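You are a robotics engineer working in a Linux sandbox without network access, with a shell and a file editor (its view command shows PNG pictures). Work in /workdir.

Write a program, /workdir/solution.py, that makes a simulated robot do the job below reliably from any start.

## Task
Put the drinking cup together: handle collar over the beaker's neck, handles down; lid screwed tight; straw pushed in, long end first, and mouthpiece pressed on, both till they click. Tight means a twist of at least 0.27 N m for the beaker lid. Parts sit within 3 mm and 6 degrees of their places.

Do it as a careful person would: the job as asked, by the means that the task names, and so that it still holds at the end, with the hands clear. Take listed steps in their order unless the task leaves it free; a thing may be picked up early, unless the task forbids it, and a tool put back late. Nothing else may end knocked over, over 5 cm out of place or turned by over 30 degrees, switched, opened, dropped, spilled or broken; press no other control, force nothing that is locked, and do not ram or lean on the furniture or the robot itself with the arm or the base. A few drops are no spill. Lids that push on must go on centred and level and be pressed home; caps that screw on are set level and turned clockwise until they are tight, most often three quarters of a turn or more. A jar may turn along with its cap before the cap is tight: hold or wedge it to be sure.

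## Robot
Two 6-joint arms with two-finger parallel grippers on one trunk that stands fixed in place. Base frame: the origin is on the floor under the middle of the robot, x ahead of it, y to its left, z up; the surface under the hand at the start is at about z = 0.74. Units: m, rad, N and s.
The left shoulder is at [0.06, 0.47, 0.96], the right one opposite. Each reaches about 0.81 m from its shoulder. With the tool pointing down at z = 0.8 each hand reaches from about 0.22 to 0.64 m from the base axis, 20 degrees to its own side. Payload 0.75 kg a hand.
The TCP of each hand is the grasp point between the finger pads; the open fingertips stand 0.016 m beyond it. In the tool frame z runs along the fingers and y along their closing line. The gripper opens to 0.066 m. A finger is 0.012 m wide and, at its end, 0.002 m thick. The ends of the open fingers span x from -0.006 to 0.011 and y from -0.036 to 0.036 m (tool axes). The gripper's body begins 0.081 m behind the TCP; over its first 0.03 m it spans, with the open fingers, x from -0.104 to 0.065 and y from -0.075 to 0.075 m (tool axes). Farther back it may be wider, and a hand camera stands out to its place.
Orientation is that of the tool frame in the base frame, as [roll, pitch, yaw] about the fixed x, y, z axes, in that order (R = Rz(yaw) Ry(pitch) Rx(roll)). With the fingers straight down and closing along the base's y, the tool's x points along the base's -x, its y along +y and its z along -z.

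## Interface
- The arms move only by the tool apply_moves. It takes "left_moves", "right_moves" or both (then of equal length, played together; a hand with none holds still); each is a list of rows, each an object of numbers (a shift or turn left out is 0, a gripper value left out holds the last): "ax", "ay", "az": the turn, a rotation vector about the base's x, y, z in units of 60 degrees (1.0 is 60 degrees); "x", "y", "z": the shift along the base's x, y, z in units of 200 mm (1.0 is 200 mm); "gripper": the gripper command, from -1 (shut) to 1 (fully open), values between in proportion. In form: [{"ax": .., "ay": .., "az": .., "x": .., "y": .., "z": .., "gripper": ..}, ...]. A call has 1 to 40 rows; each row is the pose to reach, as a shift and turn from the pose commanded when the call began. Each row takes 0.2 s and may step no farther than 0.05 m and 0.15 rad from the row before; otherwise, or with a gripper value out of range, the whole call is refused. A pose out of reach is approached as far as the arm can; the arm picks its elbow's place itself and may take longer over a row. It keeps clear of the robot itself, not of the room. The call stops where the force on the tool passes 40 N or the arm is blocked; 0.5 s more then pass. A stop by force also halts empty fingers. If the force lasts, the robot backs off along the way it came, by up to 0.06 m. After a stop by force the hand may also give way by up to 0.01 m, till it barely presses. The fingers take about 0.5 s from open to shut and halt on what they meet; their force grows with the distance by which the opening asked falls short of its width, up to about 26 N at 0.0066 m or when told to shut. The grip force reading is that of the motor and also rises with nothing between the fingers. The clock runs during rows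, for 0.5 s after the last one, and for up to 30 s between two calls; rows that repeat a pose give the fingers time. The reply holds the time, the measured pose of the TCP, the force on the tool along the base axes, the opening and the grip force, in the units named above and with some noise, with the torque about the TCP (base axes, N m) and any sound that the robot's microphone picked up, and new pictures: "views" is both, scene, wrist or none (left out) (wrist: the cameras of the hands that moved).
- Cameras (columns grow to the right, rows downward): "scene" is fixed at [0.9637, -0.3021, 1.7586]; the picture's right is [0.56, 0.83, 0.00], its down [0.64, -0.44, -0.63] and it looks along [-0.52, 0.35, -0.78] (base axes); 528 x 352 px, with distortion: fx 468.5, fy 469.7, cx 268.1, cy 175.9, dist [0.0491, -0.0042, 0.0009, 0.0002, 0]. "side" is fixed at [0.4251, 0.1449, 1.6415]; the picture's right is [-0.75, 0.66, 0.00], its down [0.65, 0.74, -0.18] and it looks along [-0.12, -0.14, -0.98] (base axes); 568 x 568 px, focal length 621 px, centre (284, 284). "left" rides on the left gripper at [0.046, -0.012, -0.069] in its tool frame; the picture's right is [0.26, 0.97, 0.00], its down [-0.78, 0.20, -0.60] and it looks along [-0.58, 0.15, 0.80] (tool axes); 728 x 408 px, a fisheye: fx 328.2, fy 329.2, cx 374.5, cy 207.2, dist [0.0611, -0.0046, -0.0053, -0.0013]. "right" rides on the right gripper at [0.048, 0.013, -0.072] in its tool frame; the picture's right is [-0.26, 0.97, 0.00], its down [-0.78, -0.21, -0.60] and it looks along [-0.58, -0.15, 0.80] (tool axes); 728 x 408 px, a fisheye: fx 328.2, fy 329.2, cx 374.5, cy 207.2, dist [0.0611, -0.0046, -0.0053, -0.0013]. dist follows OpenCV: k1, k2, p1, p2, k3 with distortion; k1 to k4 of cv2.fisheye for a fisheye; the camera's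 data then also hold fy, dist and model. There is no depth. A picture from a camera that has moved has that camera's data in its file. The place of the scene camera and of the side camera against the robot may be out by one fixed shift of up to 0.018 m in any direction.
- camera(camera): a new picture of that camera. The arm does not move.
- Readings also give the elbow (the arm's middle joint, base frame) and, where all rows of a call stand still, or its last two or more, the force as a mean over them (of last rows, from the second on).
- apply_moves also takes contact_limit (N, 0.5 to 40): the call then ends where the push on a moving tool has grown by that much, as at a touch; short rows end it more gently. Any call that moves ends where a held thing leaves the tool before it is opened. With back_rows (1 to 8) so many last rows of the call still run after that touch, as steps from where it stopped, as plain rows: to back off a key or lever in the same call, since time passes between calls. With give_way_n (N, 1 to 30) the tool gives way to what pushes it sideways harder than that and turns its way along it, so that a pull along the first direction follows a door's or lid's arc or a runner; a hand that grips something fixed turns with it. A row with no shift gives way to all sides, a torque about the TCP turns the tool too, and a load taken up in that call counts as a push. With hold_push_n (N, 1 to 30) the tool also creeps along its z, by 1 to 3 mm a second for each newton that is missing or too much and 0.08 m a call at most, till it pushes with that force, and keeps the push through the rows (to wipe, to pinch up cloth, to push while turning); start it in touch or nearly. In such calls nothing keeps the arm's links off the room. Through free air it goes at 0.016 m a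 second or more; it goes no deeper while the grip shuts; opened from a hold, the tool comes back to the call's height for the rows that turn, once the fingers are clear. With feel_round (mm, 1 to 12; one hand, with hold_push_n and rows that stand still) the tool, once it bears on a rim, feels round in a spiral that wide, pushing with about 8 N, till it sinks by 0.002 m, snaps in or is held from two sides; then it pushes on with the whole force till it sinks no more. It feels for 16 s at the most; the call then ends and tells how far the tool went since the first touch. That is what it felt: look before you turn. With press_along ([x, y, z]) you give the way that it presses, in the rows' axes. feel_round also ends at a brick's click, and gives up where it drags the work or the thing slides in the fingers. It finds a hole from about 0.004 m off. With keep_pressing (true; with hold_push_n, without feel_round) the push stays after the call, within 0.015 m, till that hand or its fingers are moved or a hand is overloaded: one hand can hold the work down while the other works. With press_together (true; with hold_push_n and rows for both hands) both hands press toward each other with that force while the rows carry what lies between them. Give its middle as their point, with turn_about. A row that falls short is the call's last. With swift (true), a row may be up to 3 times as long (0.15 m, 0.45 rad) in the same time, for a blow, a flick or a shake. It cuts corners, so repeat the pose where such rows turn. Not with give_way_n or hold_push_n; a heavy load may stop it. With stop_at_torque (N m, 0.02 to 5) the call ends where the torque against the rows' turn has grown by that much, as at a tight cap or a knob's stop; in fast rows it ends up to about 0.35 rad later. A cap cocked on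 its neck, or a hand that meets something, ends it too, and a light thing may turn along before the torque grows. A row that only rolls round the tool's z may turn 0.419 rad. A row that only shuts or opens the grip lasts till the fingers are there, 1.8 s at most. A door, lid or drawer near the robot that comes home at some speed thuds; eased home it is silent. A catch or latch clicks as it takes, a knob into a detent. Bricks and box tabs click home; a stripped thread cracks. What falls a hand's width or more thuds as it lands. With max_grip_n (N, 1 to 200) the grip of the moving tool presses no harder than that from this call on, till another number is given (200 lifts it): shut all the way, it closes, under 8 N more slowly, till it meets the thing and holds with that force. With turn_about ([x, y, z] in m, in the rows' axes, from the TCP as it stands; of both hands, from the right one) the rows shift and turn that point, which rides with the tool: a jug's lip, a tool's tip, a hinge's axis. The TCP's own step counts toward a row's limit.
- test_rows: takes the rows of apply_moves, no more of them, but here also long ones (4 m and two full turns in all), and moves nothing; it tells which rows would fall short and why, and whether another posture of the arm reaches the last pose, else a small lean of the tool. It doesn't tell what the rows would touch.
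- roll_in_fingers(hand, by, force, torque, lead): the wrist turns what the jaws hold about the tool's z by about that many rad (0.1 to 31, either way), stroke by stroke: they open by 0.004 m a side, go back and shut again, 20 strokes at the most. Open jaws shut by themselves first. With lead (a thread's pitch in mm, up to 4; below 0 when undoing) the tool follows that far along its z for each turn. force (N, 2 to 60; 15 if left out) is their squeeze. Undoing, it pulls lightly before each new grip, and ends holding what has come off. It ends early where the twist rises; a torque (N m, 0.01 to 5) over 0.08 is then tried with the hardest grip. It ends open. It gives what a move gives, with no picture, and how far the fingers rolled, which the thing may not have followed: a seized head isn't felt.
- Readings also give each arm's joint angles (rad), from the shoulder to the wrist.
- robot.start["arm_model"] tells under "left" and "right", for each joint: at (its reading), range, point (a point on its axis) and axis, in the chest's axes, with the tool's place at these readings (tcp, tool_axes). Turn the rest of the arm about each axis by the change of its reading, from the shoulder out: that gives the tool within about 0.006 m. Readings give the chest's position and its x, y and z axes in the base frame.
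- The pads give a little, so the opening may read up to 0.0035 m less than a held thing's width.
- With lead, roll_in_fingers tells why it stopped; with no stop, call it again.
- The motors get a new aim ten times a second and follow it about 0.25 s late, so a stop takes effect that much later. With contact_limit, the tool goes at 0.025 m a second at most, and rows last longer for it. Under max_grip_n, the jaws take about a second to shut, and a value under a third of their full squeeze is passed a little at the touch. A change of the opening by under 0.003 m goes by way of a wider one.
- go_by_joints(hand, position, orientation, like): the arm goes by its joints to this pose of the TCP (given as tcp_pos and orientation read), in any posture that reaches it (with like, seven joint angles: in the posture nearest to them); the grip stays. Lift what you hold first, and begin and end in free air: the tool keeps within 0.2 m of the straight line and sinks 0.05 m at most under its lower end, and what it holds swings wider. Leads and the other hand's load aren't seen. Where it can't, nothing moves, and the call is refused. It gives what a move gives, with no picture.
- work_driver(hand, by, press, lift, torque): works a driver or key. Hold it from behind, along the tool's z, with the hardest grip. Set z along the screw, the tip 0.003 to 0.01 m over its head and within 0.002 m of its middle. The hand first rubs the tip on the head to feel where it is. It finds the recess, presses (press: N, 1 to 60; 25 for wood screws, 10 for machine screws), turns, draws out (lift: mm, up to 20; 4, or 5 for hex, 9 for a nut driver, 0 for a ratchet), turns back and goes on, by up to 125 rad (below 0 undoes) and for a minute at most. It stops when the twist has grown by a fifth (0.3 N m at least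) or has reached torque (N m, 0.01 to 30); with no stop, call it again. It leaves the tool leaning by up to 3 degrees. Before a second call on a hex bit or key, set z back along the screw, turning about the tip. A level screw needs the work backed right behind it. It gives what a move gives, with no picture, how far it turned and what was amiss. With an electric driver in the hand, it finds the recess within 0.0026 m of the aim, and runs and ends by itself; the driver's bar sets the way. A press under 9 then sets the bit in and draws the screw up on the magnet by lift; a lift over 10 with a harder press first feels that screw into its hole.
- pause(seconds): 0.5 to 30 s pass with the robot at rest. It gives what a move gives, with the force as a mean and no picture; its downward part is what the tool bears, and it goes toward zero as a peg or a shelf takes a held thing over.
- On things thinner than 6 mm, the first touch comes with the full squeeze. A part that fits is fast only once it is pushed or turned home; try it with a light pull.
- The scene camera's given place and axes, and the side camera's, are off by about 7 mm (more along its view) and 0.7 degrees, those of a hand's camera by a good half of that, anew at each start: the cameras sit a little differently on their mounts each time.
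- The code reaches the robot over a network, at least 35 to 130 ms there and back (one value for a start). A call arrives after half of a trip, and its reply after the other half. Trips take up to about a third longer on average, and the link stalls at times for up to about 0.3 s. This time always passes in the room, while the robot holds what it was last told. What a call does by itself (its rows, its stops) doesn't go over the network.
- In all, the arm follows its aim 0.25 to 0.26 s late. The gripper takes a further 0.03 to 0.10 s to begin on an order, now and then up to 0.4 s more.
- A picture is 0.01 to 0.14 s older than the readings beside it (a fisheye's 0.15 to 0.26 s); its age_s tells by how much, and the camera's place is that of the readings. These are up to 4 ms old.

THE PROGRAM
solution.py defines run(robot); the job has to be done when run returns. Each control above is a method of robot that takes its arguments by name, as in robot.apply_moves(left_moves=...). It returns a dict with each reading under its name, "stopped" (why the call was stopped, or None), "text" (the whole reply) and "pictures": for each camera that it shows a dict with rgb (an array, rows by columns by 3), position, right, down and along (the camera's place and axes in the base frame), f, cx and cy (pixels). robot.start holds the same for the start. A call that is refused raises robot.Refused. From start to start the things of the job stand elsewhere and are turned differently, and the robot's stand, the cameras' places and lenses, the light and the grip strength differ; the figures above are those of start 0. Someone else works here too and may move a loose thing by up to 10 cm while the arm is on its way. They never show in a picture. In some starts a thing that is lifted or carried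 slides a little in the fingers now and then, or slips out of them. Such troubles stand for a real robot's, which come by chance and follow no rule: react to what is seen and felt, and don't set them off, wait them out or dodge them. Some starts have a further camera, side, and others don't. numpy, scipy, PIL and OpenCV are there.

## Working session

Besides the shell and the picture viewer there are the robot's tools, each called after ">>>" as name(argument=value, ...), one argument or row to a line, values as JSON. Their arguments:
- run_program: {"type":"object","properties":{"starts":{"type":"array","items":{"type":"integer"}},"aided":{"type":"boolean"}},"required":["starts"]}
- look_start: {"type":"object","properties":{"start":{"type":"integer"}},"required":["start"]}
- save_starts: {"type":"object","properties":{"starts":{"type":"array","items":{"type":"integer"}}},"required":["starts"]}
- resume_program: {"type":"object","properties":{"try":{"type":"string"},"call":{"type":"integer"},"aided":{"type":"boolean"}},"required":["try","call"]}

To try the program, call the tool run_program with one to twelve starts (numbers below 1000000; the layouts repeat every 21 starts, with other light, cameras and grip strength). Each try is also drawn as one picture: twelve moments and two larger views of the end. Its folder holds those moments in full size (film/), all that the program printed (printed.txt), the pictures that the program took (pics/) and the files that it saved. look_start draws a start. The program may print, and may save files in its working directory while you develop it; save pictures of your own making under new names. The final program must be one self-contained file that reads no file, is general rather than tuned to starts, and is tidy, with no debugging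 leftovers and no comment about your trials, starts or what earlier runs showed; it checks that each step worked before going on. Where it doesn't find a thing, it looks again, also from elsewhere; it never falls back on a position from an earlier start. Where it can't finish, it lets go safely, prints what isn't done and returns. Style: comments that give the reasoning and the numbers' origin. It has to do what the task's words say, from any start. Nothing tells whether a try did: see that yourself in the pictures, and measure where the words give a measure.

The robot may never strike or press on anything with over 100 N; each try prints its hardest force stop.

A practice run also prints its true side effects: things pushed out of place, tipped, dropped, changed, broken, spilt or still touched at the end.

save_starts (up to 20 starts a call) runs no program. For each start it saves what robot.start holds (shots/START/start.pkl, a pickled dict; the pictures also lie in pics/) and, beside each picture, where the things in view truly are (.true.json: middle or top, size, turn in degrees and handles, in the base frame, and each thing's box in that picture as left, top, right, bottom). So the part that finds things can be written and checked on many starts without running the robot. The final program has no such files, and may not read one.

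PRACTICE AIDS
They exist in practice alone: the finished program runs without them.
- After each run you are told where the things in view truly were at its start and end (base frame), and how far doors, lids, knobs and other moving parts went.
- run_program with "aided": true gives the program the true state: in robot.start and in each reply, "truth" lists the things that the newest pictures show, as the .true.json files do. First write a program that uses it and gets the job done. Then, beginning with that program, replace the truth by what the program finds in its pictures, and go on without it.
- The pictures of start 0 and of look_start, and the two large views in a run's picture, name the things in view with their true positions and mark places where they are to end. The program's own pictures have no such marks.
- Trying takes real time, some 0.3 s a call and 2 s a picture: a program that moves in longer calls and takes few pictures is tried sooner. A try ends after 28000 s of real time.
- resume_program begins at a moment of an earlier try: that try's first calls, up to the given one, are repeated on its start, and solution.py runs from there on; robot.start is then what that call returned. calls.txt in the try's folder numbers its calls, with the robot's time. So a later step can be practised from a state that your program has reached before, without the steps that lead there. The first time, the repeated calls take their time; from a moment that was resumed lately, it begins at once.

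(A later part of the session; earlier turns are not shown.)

>>> run_program(
  starts=[3003,3004,3005,3006,3007,3008,3009,3010,3011,3012,3013],
  aided=false,
)

```text
start 3003: the program ran to its end; ended at 342 s after 291 calls; force stops 0; side effects: none; picture: runs/038_start3003/film.png
truly, at the start (base frame, m): drinking beaker middle [0.392, 0.052, 0.789], turned -74.0 degrees; handle collar middle [0.559, 0.17, 0.771], turned -169.0 degrees; beaker lid middle [0.4, 0.181, 0.753], turned -23.0 degrees; valve straw middle [0.468, -0.081, 0.808], turned -61.0 degrees; mouthpiece middle [0.49, -0.119, 0.778], turned -61.0 degrees; lid middle [0.58, 0.33, 0.9], turned -60.0 degrees; tumbler middle [0.445, 0.33, 0.786], turned -90.0 degrees; foam ball middle [0.476, -0.201, 0.772], turned -87.0 degrees; straw holder middle [0.479, -0.1, 0.756], turned -61.0 degrees; travel mug middle [0.58, 0.33, 0.816], turned -60.0 degrees; second target rod middle [0.552, -0.196, 0.774], turned to -0.0 degrees (shut 0.0, open 8.0); foam ball middle [0.641, -0.087, 0.772], turned -83.0 degrees; foam ball middle [0.508, -0.392, 0.773], turned -75.0 degrees; wooden peg middle [0.43, 0.5, 0.77], turned -90.0 degrees; fifth target rod middle [0.567, -0.377, 0.774], turned to 0.0 degrees (shut 0.0, open 8.0); wooden peg middle [0.564, 0.482, 0.776], turned -90.0 degrees
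truly, at the end (base frame, m): drinking beaker middle [0.393, 0.056, 0.789], turned -79.0 degrees; handle collar middle [0.392, 0.056, 0.793], turned -168.0 degrees; beaker lid middle [0.393, 0.056, 0.837], turned 143.0 degrees; valve straw middle [0.393, 0.056, 0.824], turned -71.0 degrees; mouthpiece middle [0.393, 0.056, 0.893], turned -85.0 degrees; tumbler middle [0.445, 0.33, 0.786], turned -90.0 degrees; lid middle [0.58, 0.33, 0.9], turned -60.0 degrees; foam ball middle [0.476, -0.201, 0.772], turned -87.0 degrees; foam ball middle [0.508, -0.392, 0.773], turned -75.0 degrees; wooden peg middle [0.43, 0.5, 0.77], turned -90.0 degrees; travel mug middle [0.58, 0.33, 0.816], turned -60.0 degrees; second target rod middle [0.552, -0.196, 0.774], turned to -0.0 degrees (shut 0.0, open 8.0); fifth target rod middle [0.567, -0.377, 0.774], turned to 0.0 degrees (shut 0.0, open 8.0); straw holder middle [0.478, -0.102, 0.756], turned -60.0 degrees; wooden peg middle [0.43, 0.57, 0.77], turned -90.0 degrees; wooden peg middle [0.564, 0.482, 0.776], turned -90.0 degrees
truly, parts that move: second target rod turns from 0 (shut) to 8 (open) degrees: -0 at the start, -0 to -0 on the way, -0 at the end; fifth target rod turns from 0 (shut) to 8 (open) degrees: 0 at the start, 0 to 0 on the way, 0 at the end; first target rod turns from 0 (shut) to 8 (open) degrees: -0 at the start, -0 to -0 on the way, -0 at the end; fourth target rod turns from 0 (shut) to 8 (open) degrees: 0 at the start, 0 to 0 on the way, 0 at the end; seventh target button slides from 0 (shut) to 3 (open) mm: -0 at the start, -0 to -0 on the way, -0 at the end; second servo bracket turns from -1 (shut) to 90 (open) degrees: -1.2 at the start, -1.2 to -1.2 on the way, -1.2 at the end

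start 3004: the program ran to its end; ended at 418 s after 331 calls; force stops 0; side effects: none; picture: runs/038_start3004/film.png
truly, at the start (base frame, m): drinking beaker middle [0.394, -0.024, 0.789], turned 155.0 degrees; handle collar middle [0.527, 0.006, 0.771], turned 115.0 degrees; beaker lid middle [0.385, 0.087, 0.753], turned 100.0 degrees; valve straw middle [0.375, -0.126, 0.808], turned -110.0 degrees; mouthpiece middle [0.36, -0.168, 0.778], turned -110.0 degrees; straw holder middle [0.367, -0.147, 0.756], turned -110.0 degrees; tumbler middle [0.445, 0.23, 0.786], turned -90.0 degrees; lid middle [0.58, 0.23, 0.9], turned -60.0 degrees; foam ball middle [0.476, -0.301, 0.772], turned -87.0 degrees; travel mug middle [0.58, 0.23, 0.816], turned -60.0 degrees; second target rod middle [0.552, -0.296, 0.774], turned to -0.0 degrees (shut 0.0, open 8.0); wooden peg middle [0.43, 0.4, 0.77], turned -90.0 degrees; foam ball middle [0.641, -0.187, 0.772], turned -83.0 degrees; wooden peg middle [0.564, 0.382, 0.776], turned -90.0 degrees; first target rod middle [0.701, -0.18, 0.774], turned to -0.0 degrees (shut 0.0, open 8.0)
truly, at the end (base frame, m): drinking beaker middle [0.394, -0.027, 0.789], turned 150.0 degrees; handle collar middle [0.394, -0.028, 0.793], turned 142.0 degrees; beaker lid middle [0.394, -0.027, 0.837], turned -95.0 degrees; valve straw middle [0.394, -0.027, 0.824], turned -35.0 degrees; mouthpiece middle [0.394, -0.027, 0.893], turned -112.0 degrees; tumbler middle [0.445, 0.23, 0.786], turned -90.0 degrees; wooden peg middle [0.43, 0.4, 0.77], turned -90.0 degrees; foam ball middle [0.476, -0.301, 0.772], turned -87.0 degrees; lid middle [0.58, 0.23, 0.9], turned -60.0 degrees; straw holder middle [0.367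, -0.147, 0.756], turned -110.0 degrees; wooden peg middle [0.43, 0.47, 0.77], turned -90.0 degrees; second target rod middle [0.552, -0.296, 0.774], turned to -0.0 degrees (shut 0.0, open 8.0); travel mug middle [0.58, 0.23, 0.816], turned -60.0 degrees; foam ball middle [0.508, -0.492, 0.773], turned -75.0 degrees; peg board middle [0.54, 0.43, 0.753], turned -90.0 degrees; fifth target rod middle [0.567, -0.477, 0.774], turned to 0.0 degrees (shut 0.0, open 8.0)
truly, parts that move: second target rod turns from 0 (shut) to 8 (open) degrees: -0 at the start, -0 to -0 on the way, -0 at the end; first target rod turns from 0 (shut) to 8 (open) degrees: -0 at the start, -0 to -0 on the way, -0 at the end; fifth target rod turns from 0 (shut) to 8 (open) degrees: 0 at the start, 0 to 0 on the way, 0 at the end; seventh target button slides from 0 (shut) to 3 (open) mm: -0 at the start, -0 to -0 on the way, -0 at the end
Setback: the collar isn't where it was

start 3005: the program ran to its end; ended at 324 s after 279 calls; force stops 0; side effects: none; picture: runs/038_start3005/film.png
truly, at the start (base frame, m): drinking beaker middle [0.395, 0.142, 0.789], turned 115.0 degrees; handle collar middle [0.672, 0.159, 0.771], turned 153.0 degrees; beaker lid middle [0.516, 0.18, 0.753], turned 102.0 degrees; valve straw middle [0.429, 0.038, 0.808], turned -59.0 degrees; mouthpiece middle [0.451, 0.0, 0.778], turned -59.0 degrees; straw holder middle [0.44, 0.019, 0.756], turned -59.0 degrees; foam ball middle [0.526, -0.151, 0.772], turned -87.0 degrees; second target rod middle [0.602, -0.146, 0.774], turned to -0.0 degrees (shut 0.0, open 8.0); lid middle [0.63, 0.38, 0.9], turned -60.0 degrees; tumbler middle [0.495, 0.38, 0.786], turned -90.0 degrees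; travel mug middle [0.63, 0.38, 0.816], turned -60.0 degrees; foam ball middle [0.691, -0.037, 0.772], turned -83.0 degrees; foam ball middle [0.558, -0.342, 0.773], turned -75.0 degrees; fifth target rod middle [0.617, -0.327, 0.774], turned to 0.0 degrees (shut 0.0, open 8.0)
truly, at the end (base frame, m): drinking beaker middle [0.384, 0.139, 0.789], turned 104.0 degrees; handle collar middle [0.384, 0.138, 0.793], turned 154.0 degrees; beaker lid middle [0.384, 0.139, 0.837], turned -96.0 degrees; valve straw middle [0.384, 0.139, 0.824], turned -56.0 degrees; mouthpiece middle [0.384, 0.139, 0.893], turned -65.0 degrees; tumbler middle [0.495, 0.38, 0.786], turned -90.0 degrees; lid middle [0.63, 0.38, 0.9], turned -60.0 degrees; foam ball middle [0.558, -0.342, 0.773], turned -75.0 degrees; foam ball middle [0.526, -0.151, 0.772], turned -87.0 degrees; travel mug middle [0.63, 0.38, 0.816], turned -60.0 degrees; wooden peg middle [0.48, 0.55, 0.77], turned -90.0 degrees; fifth target rod middle [0.617, -0.327, 0.774], turned to 0.0 degrees (shut 0.0, open 8.0); foam ball middle [0.515, -0.538, 0.77], turned -53.0 degrees; straw holder middle [0.44, 0.019, 0.756], turned -59.0 degrees; second target rod middle [0.602, -0.146, 0.774], turned to -0.0 degrees (shut 0.0, open 8.0); fourth target rod middle [0.597, -0.477, 0.772], turned to 0.0 degrees (shut 0.0, open 8.0)
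truly, parts that move: second target rod turns from 0 (shut) to 8 (open) degrees: -0 at the start, -0 to -0 on the way, -0 at the end; fifth target rod turns from 0 (shut) to 8 (open) degrees: 0 at the start, 0 to 0 on the way, 0 at the end; first target rod turns from 0 (shut) to 8 (open) degrees: -0 at the start, -0 to -0 on the way, -0 at the end; fourth target rod turns from 0 (shut) to 8 (open) degrees: 0 at the start, 0 to 0 on the way, 0 at the end; seventh target button slides from 0 (shut) to 3 (open) mm: -0 at the start, -0 to -0 on the way, -0 at the end; sixth target button slides from 0 (shut) to 3 (open) mm: -0 at the start, -0 to -0 on the way, -0 at the end; second servo bracket turns from -1 (shut) to 90 (open) degrees: -1.2 at the start, -1.2 to -1.2 on the way, -1.2 at the end

start 3006: the program ran to its end; ended at 345 s after 275 calls; force stops 0; side effects: none; picture: runs/038_start3006/film.png
truly, at the start (base frame, m): drinking beaker middle [0.391, 0.117, 0.789], turned -51.0 degrees; handle collar middle [0.623, 0.131, 0.771], turned 121.0 degrees; beaker lid middle [0.494, 0.182, 0.753], turned 92.0 degrees; valve straw middle [0.347, 0.006, 0.808], turned -76.0 degrees; mouthpiece middle [0.358, -0.036, 0.778], turned -76.0 degrees; straw holder middle [0.353, -0.015, 0.756], turned -76.0 degrees; lid middle [0.58, 0.33, 0.9], turned -60.0 degrees; foam ball middle [0.476, -0.201, 0.772], turned -87.0 degrees; tumbler middle [0.445, 0.33, 0.786], turned -90.0 degrees; travel mug middle [0.58, 0.33, 0.816], turned -60.0 degrees; second target rod middle [0.552, -0.196, 0.774], turned to -0.0 degrees (shut 0.0, open 8.0); wooden peg middle [0.43, 0.5, 0.77], turned -90.0 degrees; wooden peg middle [0.564, 0.482,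 0.776], turned -90.0 degrees; foam ball middle [0.641, -0.087, 0.772], turned -83.0 degrees; wooden peg middle [0.43, 0.57, 0.77], turned -90.0 degrees; peg board middle [0.54, 0.53, 0.753], turned -90.0 degrees
truly, at the end (base frame, m): drinking beaker middle [0.389, 0.119, 0.789], turned -54.0 degrees; handle collar middle [0.389, 0.119, 0.793], turned 121.0 degrees; beaker lid middle [0.389, 0.119, 0.837], turned -99.0 degrees; valve straw middle [0.389, 0.119, 0.824], turned -67.0 degrees; mouthpiece middle [0.389, 0.119, 0.893], turned -85.0 degrees; tumbler middle [0.445, 0.33, 0.786], turned -90.0 degrees; lid middle [0.58, 0.33, 0.9], turned -60.0 degrees; foam ball middle [0.476, -0.201, 0.772], turned -87.0 degrees; foam ball middle [0.508, -0.392, 0.773], turned -75.0 degrees; wooden peg middle [0.43, 0.5, 0.77], turned -90.0 degrees; travel mug middle [0.58, 0.33, 0.816], turned -60.0 degrees; second target rod middle [0.552, -0.196, 0.774], turned to -0.0 degrees (shut 0.0, open 8.0); fifth target rod middle [0.567, -0.377, 0.774], turned to 0.0 degrees (shut 0.0, open 8.0); straw holder middle [0.354, -0.015, 0.756], turned -76.0 degrees; wooden peg middle [0.43, 0.57, 0.77], turned -90.0 degrees; wooden peg middle [0.564, 0.482, 0.776], turned -90.0 degrees
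truly, parts that move: second target rod turns from 0 (shut) to 8 (open) degrees: -0 at the start, -0 to -0 on the way, -0 at the end; first target rod turns from 0 (shut) to 8 (open) degrees: -0 at the start, -0 to -0 on the way, -0 at the end; fifth target rod turns from 0 (shut) to 8 (open) degrees: 0 at the start, 0 to 0 on the way, 0 at the end; fourth target rod turns from 0 (shut) to 8 (open) degrees: 0 at the start, 0 to 0 on the way, 0 at the end; seventh target button slides from 0 (shut) to 3 (open) mm: -0 at the start, -0 to -0 on the way, -0 at the end; speed dial turns from -40 (shut) to 40 (open) degrees: 40 at the start, 40 to 40 on the way, 40 at the end

start 3007: the program ran to its end; ended at 413 s after 327 calls; force stops 0; side effects: none; picture: runs/038_start3007/film.png
truly, at the start (base frame, m): drinking beaker middle [0.424, 0.068, 0.789], turned 36.0 degrees; handle collar middle [0.579, 0.093, 0.771], turned -94.0 degrees; beaker lid middle [0.388, 0.232, 0.753], turned 62.0 degrees; valve straw middle [0.48, -0.082, 0.808], turned -91.0 degrees; mouthpiece middle [0.479, -0.126, 0.778], turned -91.0 degrees; foam ball middle [0.476, -0.201, 0.772], turned -87.0 degrees; straw holder middle [0.48, -0.104, 0.756], turned -91.0 degrees; second target rod middle [0.552, -0.196, 0.774], turned to -0.0 degrees (shut 0.0, open 8.0); foam ball middle [0.641, -0.087, 0.772], turned -83.0 degrees; foam ball middle [0.508, -0.392, 0.773], turned -75.0 degrees; tumbler middle [0.445, 0.33, 0.786], turned -90.0 degrees; lid middle [0.58, 0.33, 0.9], turned -60.0 degrees; fifth target rod middle [0.567, -0.377, 0.774], turned to 0.0 degrees (shut 0.0, open 8.0)
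truly, at the end (base frame, m): drinking beaker middle [0.42, 0.072, 0.789], turned 35.0 degrees; handle collar middle [0.42, 0.071, 0.793], turned -102.0 degrees; beaker lid middle [0.42, 0.072, 0.837], turned -118.0 degrees; valve straw middle [0.42, 0.072, 0.824], turned -88.0 degrees; mouthpiece middle [0.42, 0.072, 0.893], turned -6.0 degrees; tumbler middle [0.445, 0.33, 0.786], turned -90.0 degrees; lid middle [0.58, 0.33, 0.9], turned -60.0 degrees; foam ball middle [0.476, -0.201, 0.772], turned -87.0 degrees; foam ball middle [0.508, -0.392, 0.773], turned -75.0 degrees; wooden peg middle [0.43, 0.5, 0.77], turned -90.0 degrees; travel mug middle [0.58, 0.33, 0.816], turned -60.0 degrees; second target rod middle [0.552, -0.196, 0.774], turned to -0.0 degrees (shut 0.0, open 8.0); fifth target rod middle [0.567, -0.377, 0.774], turned to 0.0 degrees (shut 0.0, open 8.0); straw holder middle [0.481, -0.105, 0.756], turned -91.0 degrees; wooden peg middle [0.43, 0.57, 0.77], turned -90.0 degrees; wooden peg middle [0.564, 0.482, 0.776], turned -90.0 degrees
truly, parts that move: second target rod turns from 0 (shut) to 8 (open) degrees: -0 at the start, -0 to -0 on the way, -0 at the end; fifth target rod turns from 0 (shut) to 8 (open) degrees: 0 at the start, 0 to 0 on the way, 0 at the end; first target rod turns from 0 (shut) to 8 (open) degrees: -0 at the start, -0 to -0 on the way, -0 at the end; seventh target button slides from 0 (shut) to 3 (open) mm: -0 at the start, -0 to -0 on the way, -0 at the end; sixth target button slides from 0 (shut) to 3 (open) mm: -0 at the start, -0 to -0 on the way, -0 at the end; fourth target rod turns from 0 (shut) to 8 (open) degrees: 0 at the start, 0 to 0 on the way, 0 at the end; fifth target button slides from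 0 (shut) to 3 (open) mm: -0 at the start, -0 to -0 on the way, -0 at the end; speed dial turns from -40 (shut) to 40 (open) degrees: 40 at the start, 40 to 40 on the way, 40 at the end
Setback: the collar isn't in the fingers as it was
Setback: the left hand fell short: stopped (left hand): the held thing left the tool; the commanded pose is now the measured one

start 3008: the program ran to its end; ended at 391 s after 299 calls; force stops 0; side effects: none; picture: runs/038_start3008/film.png
truly, at the start (base frame, m): drinking beaker middle [0.352, -0.076, 0.789], turned 76.0 degrees; handle collar middle [0.6, 0.026, 0.771], turned -148.0 degrees; beaker lid middle [0.429, 0.132, 0.753], turned -67.0 degrees; valve straw middle [0.484, -0.127, 0.808], turned -83.0 degrees; mouthpiece middle [0.489, -0.171, 0.778], turned -83.0 degrees; lid middle [0.58, 0.23, 0.9], turned -60.0 degrees; tumbler middle [0.445, 0.23, 0.786], turned -90.0 degrees; foam ball middle [0.476, -0.301, 0.772], turned -87.0 degrees; straw holder middle [0.487, -0.149, 0.756], turned -83.0 degrees; second target rod middle [0.552, -0.296, 0.774], turned to -0.0 degrees (shut 0.0, open 8.0); travel mug middle [0.58, 0.23, 0.816], turned -60.0 degrees; foam ball middle [0.641, -0.187, 0.772], turned -83.0 degrees; wooden peg middle [0.43, 0.4, 0.77], turned -90.0 degrees; foam ball middle [0.508, -0.492, 0.773], turned -75.0 degrees; fifth target rod middle [0.567, -0.477, 0.774], turned to 0.0 degrees (shut 0.0, open 8.0); wooden peg middle [0.564, 0.382, 0.776], turned -90.0 degrees
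truly, at the end (base frame, m): drinking beaker middle [0.351, -0.08, 0.789], turned 72.0 degrees; handle collar middle [0.35, -0.08, 0.793], turned -170.0 degrees; beaker lid middle [0.351, -0.08, 0.837], turned 21.0 degrees; valve straw middle [0.351, -0.08, 0.824], turned -63.0 degrees; mouthpiece middle [0.351, -0.08, 0.893], turned -77.0 degrees; tumbler middle [0.445, 0.23, 0.786], turned -90.0 degrees; wooden peg middle [0.43, 0.4, 0.77], turned -90.0 degrees; foam ball middle [0.476, -0.301, 0.772], turned -87.0 degrees; lid middle [0.58, 0.23, 0.9], turned -60.0 degrees; wooden peg middle [0.43, 0.47, 0.77], turned -90.0 degrees; second target rod middle [0.552, -0.296, 0.774], turned to -0.0 degrees (shut 0.0, open 8.0); travel mug middle [0.58, 0.23, 0.816], turned -60.0 degrees; straw holder middle [0.486, -0.15, 0.756], turned -84.0 degrees; wooden peg middle [0.564, 0.382, 0.776], turned -90.0 degrees; foam ball middle [0.508, -0.492, 0.773], turned -75.0 degrees; peg board middle [0.54, 0.43, 0.753], turned -90.0 degrees
truly, parts that move: second target rod turns from 0 (shut) to 8 (open) degrees: -0 at the start, -0 to -0 on the way, -0 at the end; fifth target rod turns from 0 (shut) to 8 (open) degrees: 0 at the start, 0 to 0 on the way, 0 at the end; first target rod turns from 0 (shut) to 8 (open) degrees: -0 at the start, -0 to -0 on the way, -0 at the end; seventh target button slides from 0 (shut) to 3 (open) mm: -0 at the start, -0 to -0 on the way, -0 at the end; sixth target button slides from 0 (shut) to 3 (open) mm: -0 at the start, -0 to -0 on the way, -0 at the end; second servo bracket turns from -1 (shut) to 90 (open) degrees: -1.2 at the start, -1.2 to -1.2 on the way, -1.2 at the end
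Setback: the lid isn't where it was

start 3009: the program ran to its end; ended at 342 s after 288 calls; force stops 0; side effects: none; picture: runs/038_start3009/film.png
truly, at the start (base frame, m): drinking beaker middle [0.392, 0.047, 0.789], turned -107.0 degrees; handle collar middle [0.679, 0.132, 0.771], turned -56.0 degrees; beaker lid middle [0.496, 0.123, 0.753], turned 170.0 degrees; valve straw middle [0.329, -0.037, 0.808], turned -102.0 degrees; mouthpiece middle [0.32, -0.08, 0.778], turned -102.0 degrees; straw holder middle [0.324, -0.058, 0.756], turned -102.0 degrees; foam ball middle [0.476, -0.201, 0.772], turned -87.0 degrees; second target rod middle [0.552, -0.196, 0.774], turned to -0.0 degrees (shut 0.0, open 8.0); tumbler middle [0.445, 0.33, 0.786], turned -90.0 degrees; lid middle [0.58, 0.33, 0.9], turned -60.0 degrees; travel mug middle [0.58, 0.33, 0.816], turned -60.0 degrees; foam ball middle [0.508, -0.392, 0.773], turned -75.0 degrees; foam ball middle [0.641, -0.087, 0.772], turned -83.0 degrees; fifth target rod middle [0.567, -0.377, 0.774], turned to 0.0 degrees (shut 0.0, open 8.0); first target rod middle [0.701, -0.08, 0.774], turned to -0.0 degrees (shut 0.0, open 8.0)
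truly, at the end (base frame, m): drinking beaker middle [0.39, 0.05, 0.789], turned -111.0 degrees; handle collar middle [0.389, 0.05, 0.793], turned -22.0 degrees; beaker lid middle [0.39, 0.05, 0.837], turned -13.0 degrees; valve straw middle [0.39, 0.05, 0.824], turned -116.0 degrees; mouthpiece middle [0.39, 0.05, 0.893], turned -107.0 degrees; tumbler middle [0.445, 0.33, 0.786], turned -90.0 degrees; lid middle [0.58, 0.33, 0.9], turned -60.0 degrees; foam ball middle [0.476, -0.201, 0.772], turned -87.0 degrees; foam ball middle [0.508, -0.392, 0.773], turned -75.0 degrees; wooden peg middle [0.43, 0.5, 0.77], turned -90.0 degrees; travel mug middle [0.58, 0.33, 0.816], turned -60.0 degrees; straw holder middle [0.325, -0.058, 0.756], turned -102.0 degrees; second target rod middle [0.552, -0.196, 0.774], turned to -0.0 degrees (shut 0.0, open 8.0); fifth target rod middle [0.567, -0.377, 0.774], turned to 0.0 degrees (shut 0.0, open 8.0); wooden peg middle [0.43, 0.57, 0.77], turned -90.0 degrees; wooden peg middle [0.564, 0.482, 0.776], turned -90.0 degrees
truly, parts that move: second target rod turns from 0 (shut) to 8 (open) degrees: -0 at the start, -0 to -0 on the way, -0 at the end; fifth target rod turns from 0 (shut) to 8 (open) degrees: 0 at the start, 0 to 0 on the way, 0 at the end; first target rod turns from 0 (shut) to 8 (open) degrees: -0 at the start, -0 to -0 on the way, -0 at the end; seventh target button slides from 0 (shut) to 3 (open) mm: -0 at the start, -0 to -0 on the way, -0 at the end; sixth target button slides from 0 (shut) to 3 (open) mm: -0 at the start, -0 to -0 on the way, -0 at the end; speed dial turns from -40 (shut) to 40 (open) degrees: 40 at the start, 40 to 40 on the way, 40 at the end; fifth target button slides from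 0 (shut) to 3 (open) mm: -0 at the start, -0 to -0 on the way, -0 at the end; fourth target rod turns from 0 (shut) to 8 (open) degrees: 0 at the start, 0 to 0 on the way, 0 at the end

start 3010: the program ran to its end; ended at 411 s after 360 calls; force stops 0; side effects: none; picture: runs/038_start3010/film.png
truly, at the start (base frame, m): drinking beaker middle [0.428, 0.056, 0.789], turned 4.0 degrees; handle collar middle [0.587, 0.193, 0.771], turned -38.0 degrees; beaker lid middle [0.445, 0.17, 0.753], turned 11.0 degrees; valve straw middle [0.308, 0.017, 0.808], turned -69.0 degrees; mouthpiece middle [0.324, -0.024, 0.778], turned -69.0 degrees; straw holder middle [0.316, -0.003, 0.756], turned -69.0 degrees; foam ball middle [0.476, -0.201, 0.772], turned -87.0 degrees; second target rod middle [0.552, -0.196, 0.774], turned to -0.0 degrees (shut 0.0, open 8.0); lid middle [0.58, 0.33, 0.9], turned -60.0 degrees; tumbler middle [0.445, 0.33, 0.786], turned -90.0 degrees; foam ball middle [0.641, -0.087, 0.772], turned -83.0 degrees; travel mug middle [0.58, 0.33, 0.816], turned -60.0 degrees; foam ball middle [0.508, -0.392, 0.773], turned -75.0 degrees; fifth target rod middle [0.567, -0.377, 0.774], turned to 0.0 degrees (shut 0.0, open 8.0); wooden peg middle [0.43, 0.5, 0.77], turned -90.0 degrees; first target rod middle [0.701, -0.08, 0.774], turned to -0.0 degrees (shut 0.0, open 8.0)
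truly, at the end (base frame, m): drinking beaker middle [0.421, 0.06, 0.789], turned -7.0 degrees; handle collar middle [0.421, 0.06, 0.793], turned -58.0 degrees; beaker lid middle [0.421, 0.06, 0.837], turned 175.0 degrees; valve straw middle [0.421, 0.06, 0.824], turned -1.0 degrees; mouthpiece middle [0.421, 0.06, 0.893], turned -68.0 degrees; tumbler middle [0.445, 0.33, 0.786], turned -90.0 degrees; lid middle [0.58, 0.33, 0.9], turned -60.0 degrees; foam ball middle [0.476, -0.201, 0.772], turned -87.0 degrees; foam ball middle [0.508, -0.392, 0.773], turned -75.0 degrees; wooden peg middle [0.43, 0.5, 0.77], turned -90.0 degrees; travel mug middle [0.58, 0.33, 0.816], turned -60.0 degrees; second target rod middle [0.552, -0.196, 0.774], turned to -0.0 degrees (shut 0.0, open 8.0); fifth target rod middle [0.567, -0.377, 0.774], turned to 0.0 degrees (shut 0.0, open 8.0); wooden peg middle [0.43, 0.57, 0.77], turned -90.0 degrees; straw holder middle [0.316, -0.003, 0.756], turned -69.0 degrees; wooden peg middle [0.564, 0.482, 0.776], turned -90.0 degrees
truly, parts that move: second target rod turns from 0 (shut) to 8 (open) degrees: -0 at the start, -0 to -0 on the way, -0 at the end; fifth target rod turns from 0 (shut) to 8 (open) degrees: 0 at the start, 0 to 0 on the way, 0 at the end; first target rod turns from 0 (shut) to 8 (open) degrees: -0 at the start, -0 to -0 on the way, -0 at the end; fourth target rod turns from 0 (shut) to 8 (open) degrees: 0 at the start, 0 to 0 on the way, 0 at the end; seventh target button slides from 0 (shut) to 3 (open) mm: -0 at the start, -0 to -0 on the way, -0 at the end; sixth target button slides from 0 (shut) to 3 (open) mm: -0 at the start, -0 to -0 on the way, -0 at the end; speed dial turns from -40 (shut) to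 40 (open) degrees: 40 at the start, 40 to 40 on the way, 40 at the end; fifth target button slides from 0 (shut) to 3 (open) mm: -0 at the start, -0 to -0 on the way, -0 at the end
Setback: the collar isn't where it was

start 3011: the program ran to its end; ended at 382 s after 314 calls; force stops 0; side effects: none; picture: runs/038_start3011/film.png
truly, at the start (base frame, m): drinking beaker middle [0.456, 0.035, 0.789], turned 170.0 degrees; handle collar middle [0.567, 0.1, 0.771], turned -78.0 degrees; beaker lid middle [0.466, 0.152, 0.753], turned -14.0 degrees; valve straw middle [0.415, -0.067, 0.808], turned -103.0 degrees; mouthpiece middle [0.405, -0.11, 0.778], turned -103.0 degrees; straw holder middle [0.41, -0.089, 0.756], turned -103.0 degrees; foam ball middle [0.476, -0.201, 0.772], turned -87.0 degrees; second target rod middle [0.552, -0.196, 0.774], turned to -0.0 degrees (shut 0.0, open 8.0); lid middle [0.58, 0.33, 0.9], turned -60.0 degrees; tumbler middle [0.445, 0.33, 0.786], turned -90.0 degrees; foam ball middle [0.508, -0.392, 0.773], turned -75.0 degrees; travel mug middle [0.58, 0.33, 0.816], turned -60.0 degrees; foam ball middle [0.641, -0.087, 0.772], turned -83.0 degrees; fifth target rod middle [0.567, -0.377, 0.774], turned to 0.0 degrees (shut 0.0, open 8.0)
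truly, at the end (base frame, m): drinking beaker middle [0.293, 0.042, 0.789], turned 168.0 degrees; handle collar middle [0.293, 0.042, 0.793], turned -84.0 degrees; beaker lid middle [0.293, 0.042, 0.837], turned 151.0 degrees; valve straw middle [0.293, 0.042, 0.824], turned -105.0 degrees; mouthpiece middle [0.293, 0.042, 0.893], turned -117.0 degrees; tumbler middle [0.445, 0.33, 0.786], turned -90.0 degrees; lid middle [0.58, 0.33, 0.9], turned -60.0 degrees; foam ball middle [0.476, -0.201, 0.772], turned -87.0 degrees; foam ball middle [0.508, -0.392, 0.773], turned -75.0 degrees; wooden peg middle [0.43, 0.5, 0.77], turned -90.0 degrees; travel mug middle [0.58, 0.33, 0.816], turned -60.0 degrees; straw holder middle [0.411, -0.088, 0.756], turned -102.0 degrees; second target rod middle [0.552, -0.196, 0.774], turned to -0.0 degrees (shut 0.0, open 8.0); fifth target rod middle [0.567, -0.377, 0.774], turned to 0.0 degrees (shut 0.0, open 8.0); wooden peg middle [0.43, 0.57, 0.77], turned -90.0 degrees; wooden peg middle [0.564, 0.482, 0.776], turned -90.0 degrees
truly, parts that move: second target rod turns from 0 (shut) to 8 (open) degrees: -0 at the start, -0 to -0 on the way, -0 at the end; fifth target rod turns from 0 (shut) to 8 (open) degrees: 0 at the start, 0 to 0 on the way, 0 at the end; first target rod turns from 0 (shut) to 8 (open) degrees: -0 at the start, -0 to -0 on the way, -0 at the end; fourth target rod turns from 0 (shut) to 8 (open) degrees: 0 at the start, 0 to 0 on the way, 0 at the end; seventh target button slides from 0 (shut) to 3 (open) mm: -0 at the start, -0 to -0 on the way, -0 at the end

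start 3012: the program ran to its end; ended at 365 s after 286 calls; force stops 0; side effects: none; picture: runs/038_start3012/film.png
truly, at the start (base frame, m): drinking beaker middle [0.263, -0.046, 0.789], turned -77.0 degrees; handle collar middle [0.681, 0.181, 0.771], turned 153.0 degrees; beaker lid middle [0.461, 0.227, 0.753], turned 79.0 degrees; valve straw middle [0.278, 0.11, 0.808], turned -50.0 degrees; mouthpiece middle [0.306, 0.076, 0.778], turned -50.0 degrees; lid middle [0.58, 0.43, 0.9], turned -60.0 degrees; foam ball middle [0.476, -0.101, 0.772], turned -87.0 degrees; tumbler middle [0.445, 0.43, 0.786], turned -90.0 degrees; second target rod middle [0.552, -0.096, 0.774], turned to -0.0 degrees (shut 0.0, open 8.0); straw holder middle [0.292, 0.093, 0.756], turned -50.0 degrees; travel mug middle [0.58, 0.43, 0.816], turned -60.0 degrees; foam ball middle [0.508, -0.292, 0.773], turned -75.0 degrees; fifth target rod middle [0.567, -0.277, 0.774], turned to 0.0 degrees (shut 0.0, open 8.0); foam ball middle [0.641, 0.013, 0.772], turned -83.0 degrees; wooden peg middle [0.43, 0.6, 0.77], turned -90.0 degrees; wooden peg middle [0.564, 0.582, 0.776], turned -90.0 degrees
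truly, at the end (base frame, m): drinking beaker middle [0.263, -0.048, 0.789], turned -80.0 degrees; handle collar middle [0.263, -0.048, 0.793], turned 39.0 degrees; beaker lid middle [0.263, -0.048, 0.837], turned -109.0 degrees; valve straw middle [0.263, -0.048, 0.824], turned -47.0 degrees; mouthpiece middle [0.263, -0.048, 0.893], turned -48.0 degrees; tumbler middle [0.445, 0.43, 0.786], turned -90.0 degrees; foam ball middle [0.508, -0.292, 0.773], turned -75.0 degrees; lid middle [0.58, 0.43, 0.9], turned -60.0 degrees; straw holder middle [0.291, 0.094, 0.756], turned -50.0 degrees; foam ball middle [0.465, -0.488, 0.77], turned -53.0 degrees; fifth target rod middle [0.567, -0.277, 0.774], turned to 0.0 degrees (shut 0.0, open 8.0); foam ball middle [0.476, -0.101, 0.772], turned -87.0 degrees; fourth target rod middle [0.547, -0.427, 0.772], turned to 0.0 degrees (shut 0.0, open 8.0); travel mug middle [0.58, 0.43, 0.816], turned -60.0 degrees; foam ball middle [0.47, -0.577, 0.783], turned -57.0 degrees; second target rod middle [0.552, -0.096, 0.774], turned to -0.0 degrees (shut 0.0, open 8.0)
truly, parts that move: second target rod turns from 0 (shut) to 8 (open) degrees: -0 at the start, -0 to -0 on the way, -0 at the end; fifth target rod turns from 0 (shut) to 8 (open) degrees: 0 at the start, 0 to 0 on the way, 0 at the end; first target rod turns from 0 (shut) to 8 (open) degrees: -0 at the start, -0 to -0 on the way, -0 at the end; fourth target rod turns from 0 (shut) to 8 (open) degrees: 0 at the start, 0 to 0 on the way, 0 at the end; sixth target rod turns from 0 (shut) to 8 (open) degrees: 0 at the start, 0 to 0 on the way, 0 at the end; seventh target button slides from 0 (shut) to 3 (open) mm: -0 at the start, -0 to -0 on the way, -0 at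 the end; first servo bracket turns from -2 (shut) to 90 (open) degrees: -1.6 at the start, -1.6 to -1.6 on the way, -1.6 at the end

start 3013: the program ran to its end; ended at 354 s after 297 calls; force stops 0; side effects: none; picture: runs/038_start3013/film.png
truly, at the start (base frame, m): drinking beaker middle [0.354, 0.009, 0.789], turned 71.0 degrees; handle collar middle [0.531, 0.133, 0.771], turned -160.0 degrees; beaker lid middle [0.397, 0.2, 0.753], turned -163.0 degrees; valve straw middle [0.381, -0.095, 0.808], turned -79.0 degrees; mouthpiece middle [0.389, -0.138, 0.778], turned -79.0 degrees; straw holder middle [0.385, -0.116, 0.756], turned -79.0 degrees; lid middle [0.58, 0.33, 0.9], turned -60.0 degrees; tumbler middle [0.445, 0.33, 0.786], turned -90.0 degrees; foam ball middle [0.476, -0.201, 0.772], turned -87.0 degrees; travel mug middle [0.58, 0.33, 0.816], turned -60.0 degrees; second target rod middle [0.552, -0.196, 0.774], turned to -0.0 degrees (shut 0.0, open 8.0); wooden peg middle [0.43, 0.5, 0.77], turned -90.0 degrees; foam ball middle [0.641, -0.087, 0.772], turned -83.0 degrees; wooden peg middle [0.564, 0.482, 0.776], turned -90.0 degrees; foam ball middle [0.508, -0.392, 0.773], turned -75.0 degrees; fifth target rod middle [0.567, -0.377, 0.774], turned to 0.0 degrees (shut 0.0, open 8.0)
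truly, at the end (base frame, m): drinking beaker middle [0.342, 0.01, 0.789], turned 52.0 degrees; handle collar middle [0.341, 0.01, 0.793], turned 178.0 degrees; beaker lid middle [0.342, 0.01, 0.837], turned -15.0 degrees; valve straw middle [0.342, 0.01, 0.824], turned -71.0 degrees; mouthpiece middle [0.342, 0.01, 0.893], turned -93.0 degrees; tumbler middle [0.445, 0.33, 0.786], turned -90.0 degrees; lid middle [0.58, 0.33, 0.9], turned -60.0 degrees; foam ball middle [0.476, -0.201, 0.772], turned -87.0 degrees; foam ball middle [0.508, -0.392, 0.773], turned -75.0 degrees; straw holder middle [0.384, -0.117, 0.756], turned -80.0 degrees; wooden peg middle [0.43, 0.5, 0.77], turned -90.0 degrees; travel mug middle [0.58, 0.33, 0.816], turned -60.0 degrees; second target rod middle [0.552, -0.196, 0.774], turned to -0.0 degrees (shut 0.0, open 8.0); fifth target rod middle [0.567, -0.377, 0.774], turned to 0.0 degrees (shut 0.0, open 8.0); wooden peg middle [0.43, 0.57, 0.77], turned -90.0 degrees; wooden peg middle [0.564, 0.482, 0.776], turned -90.0 degrees
truly, parts that move: second target rod turns from 0 (shut) to 8 (open) degrees: -0 at the start, -0 to -0 on the way, -0 at the end; fifth target rod turns from 0 (shut) to 8 (open) degrees: 0 at the start, 0 to 0 on the way, 0 at the end; first target rod turns from 0 (shut) to 8 (open) degrees: -0 at the start, -0 to -0 on the way, -0 at the end; fourth target rod turns from 0 (shut) to 8 (open) degrees: 0 at the start, 0 to 0 on the way, 0 at the end; seventh target button slides from 0 (shut) to 3 (open) mm: -0 at the start, -0 to -0 on the way, -0 at the end
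```

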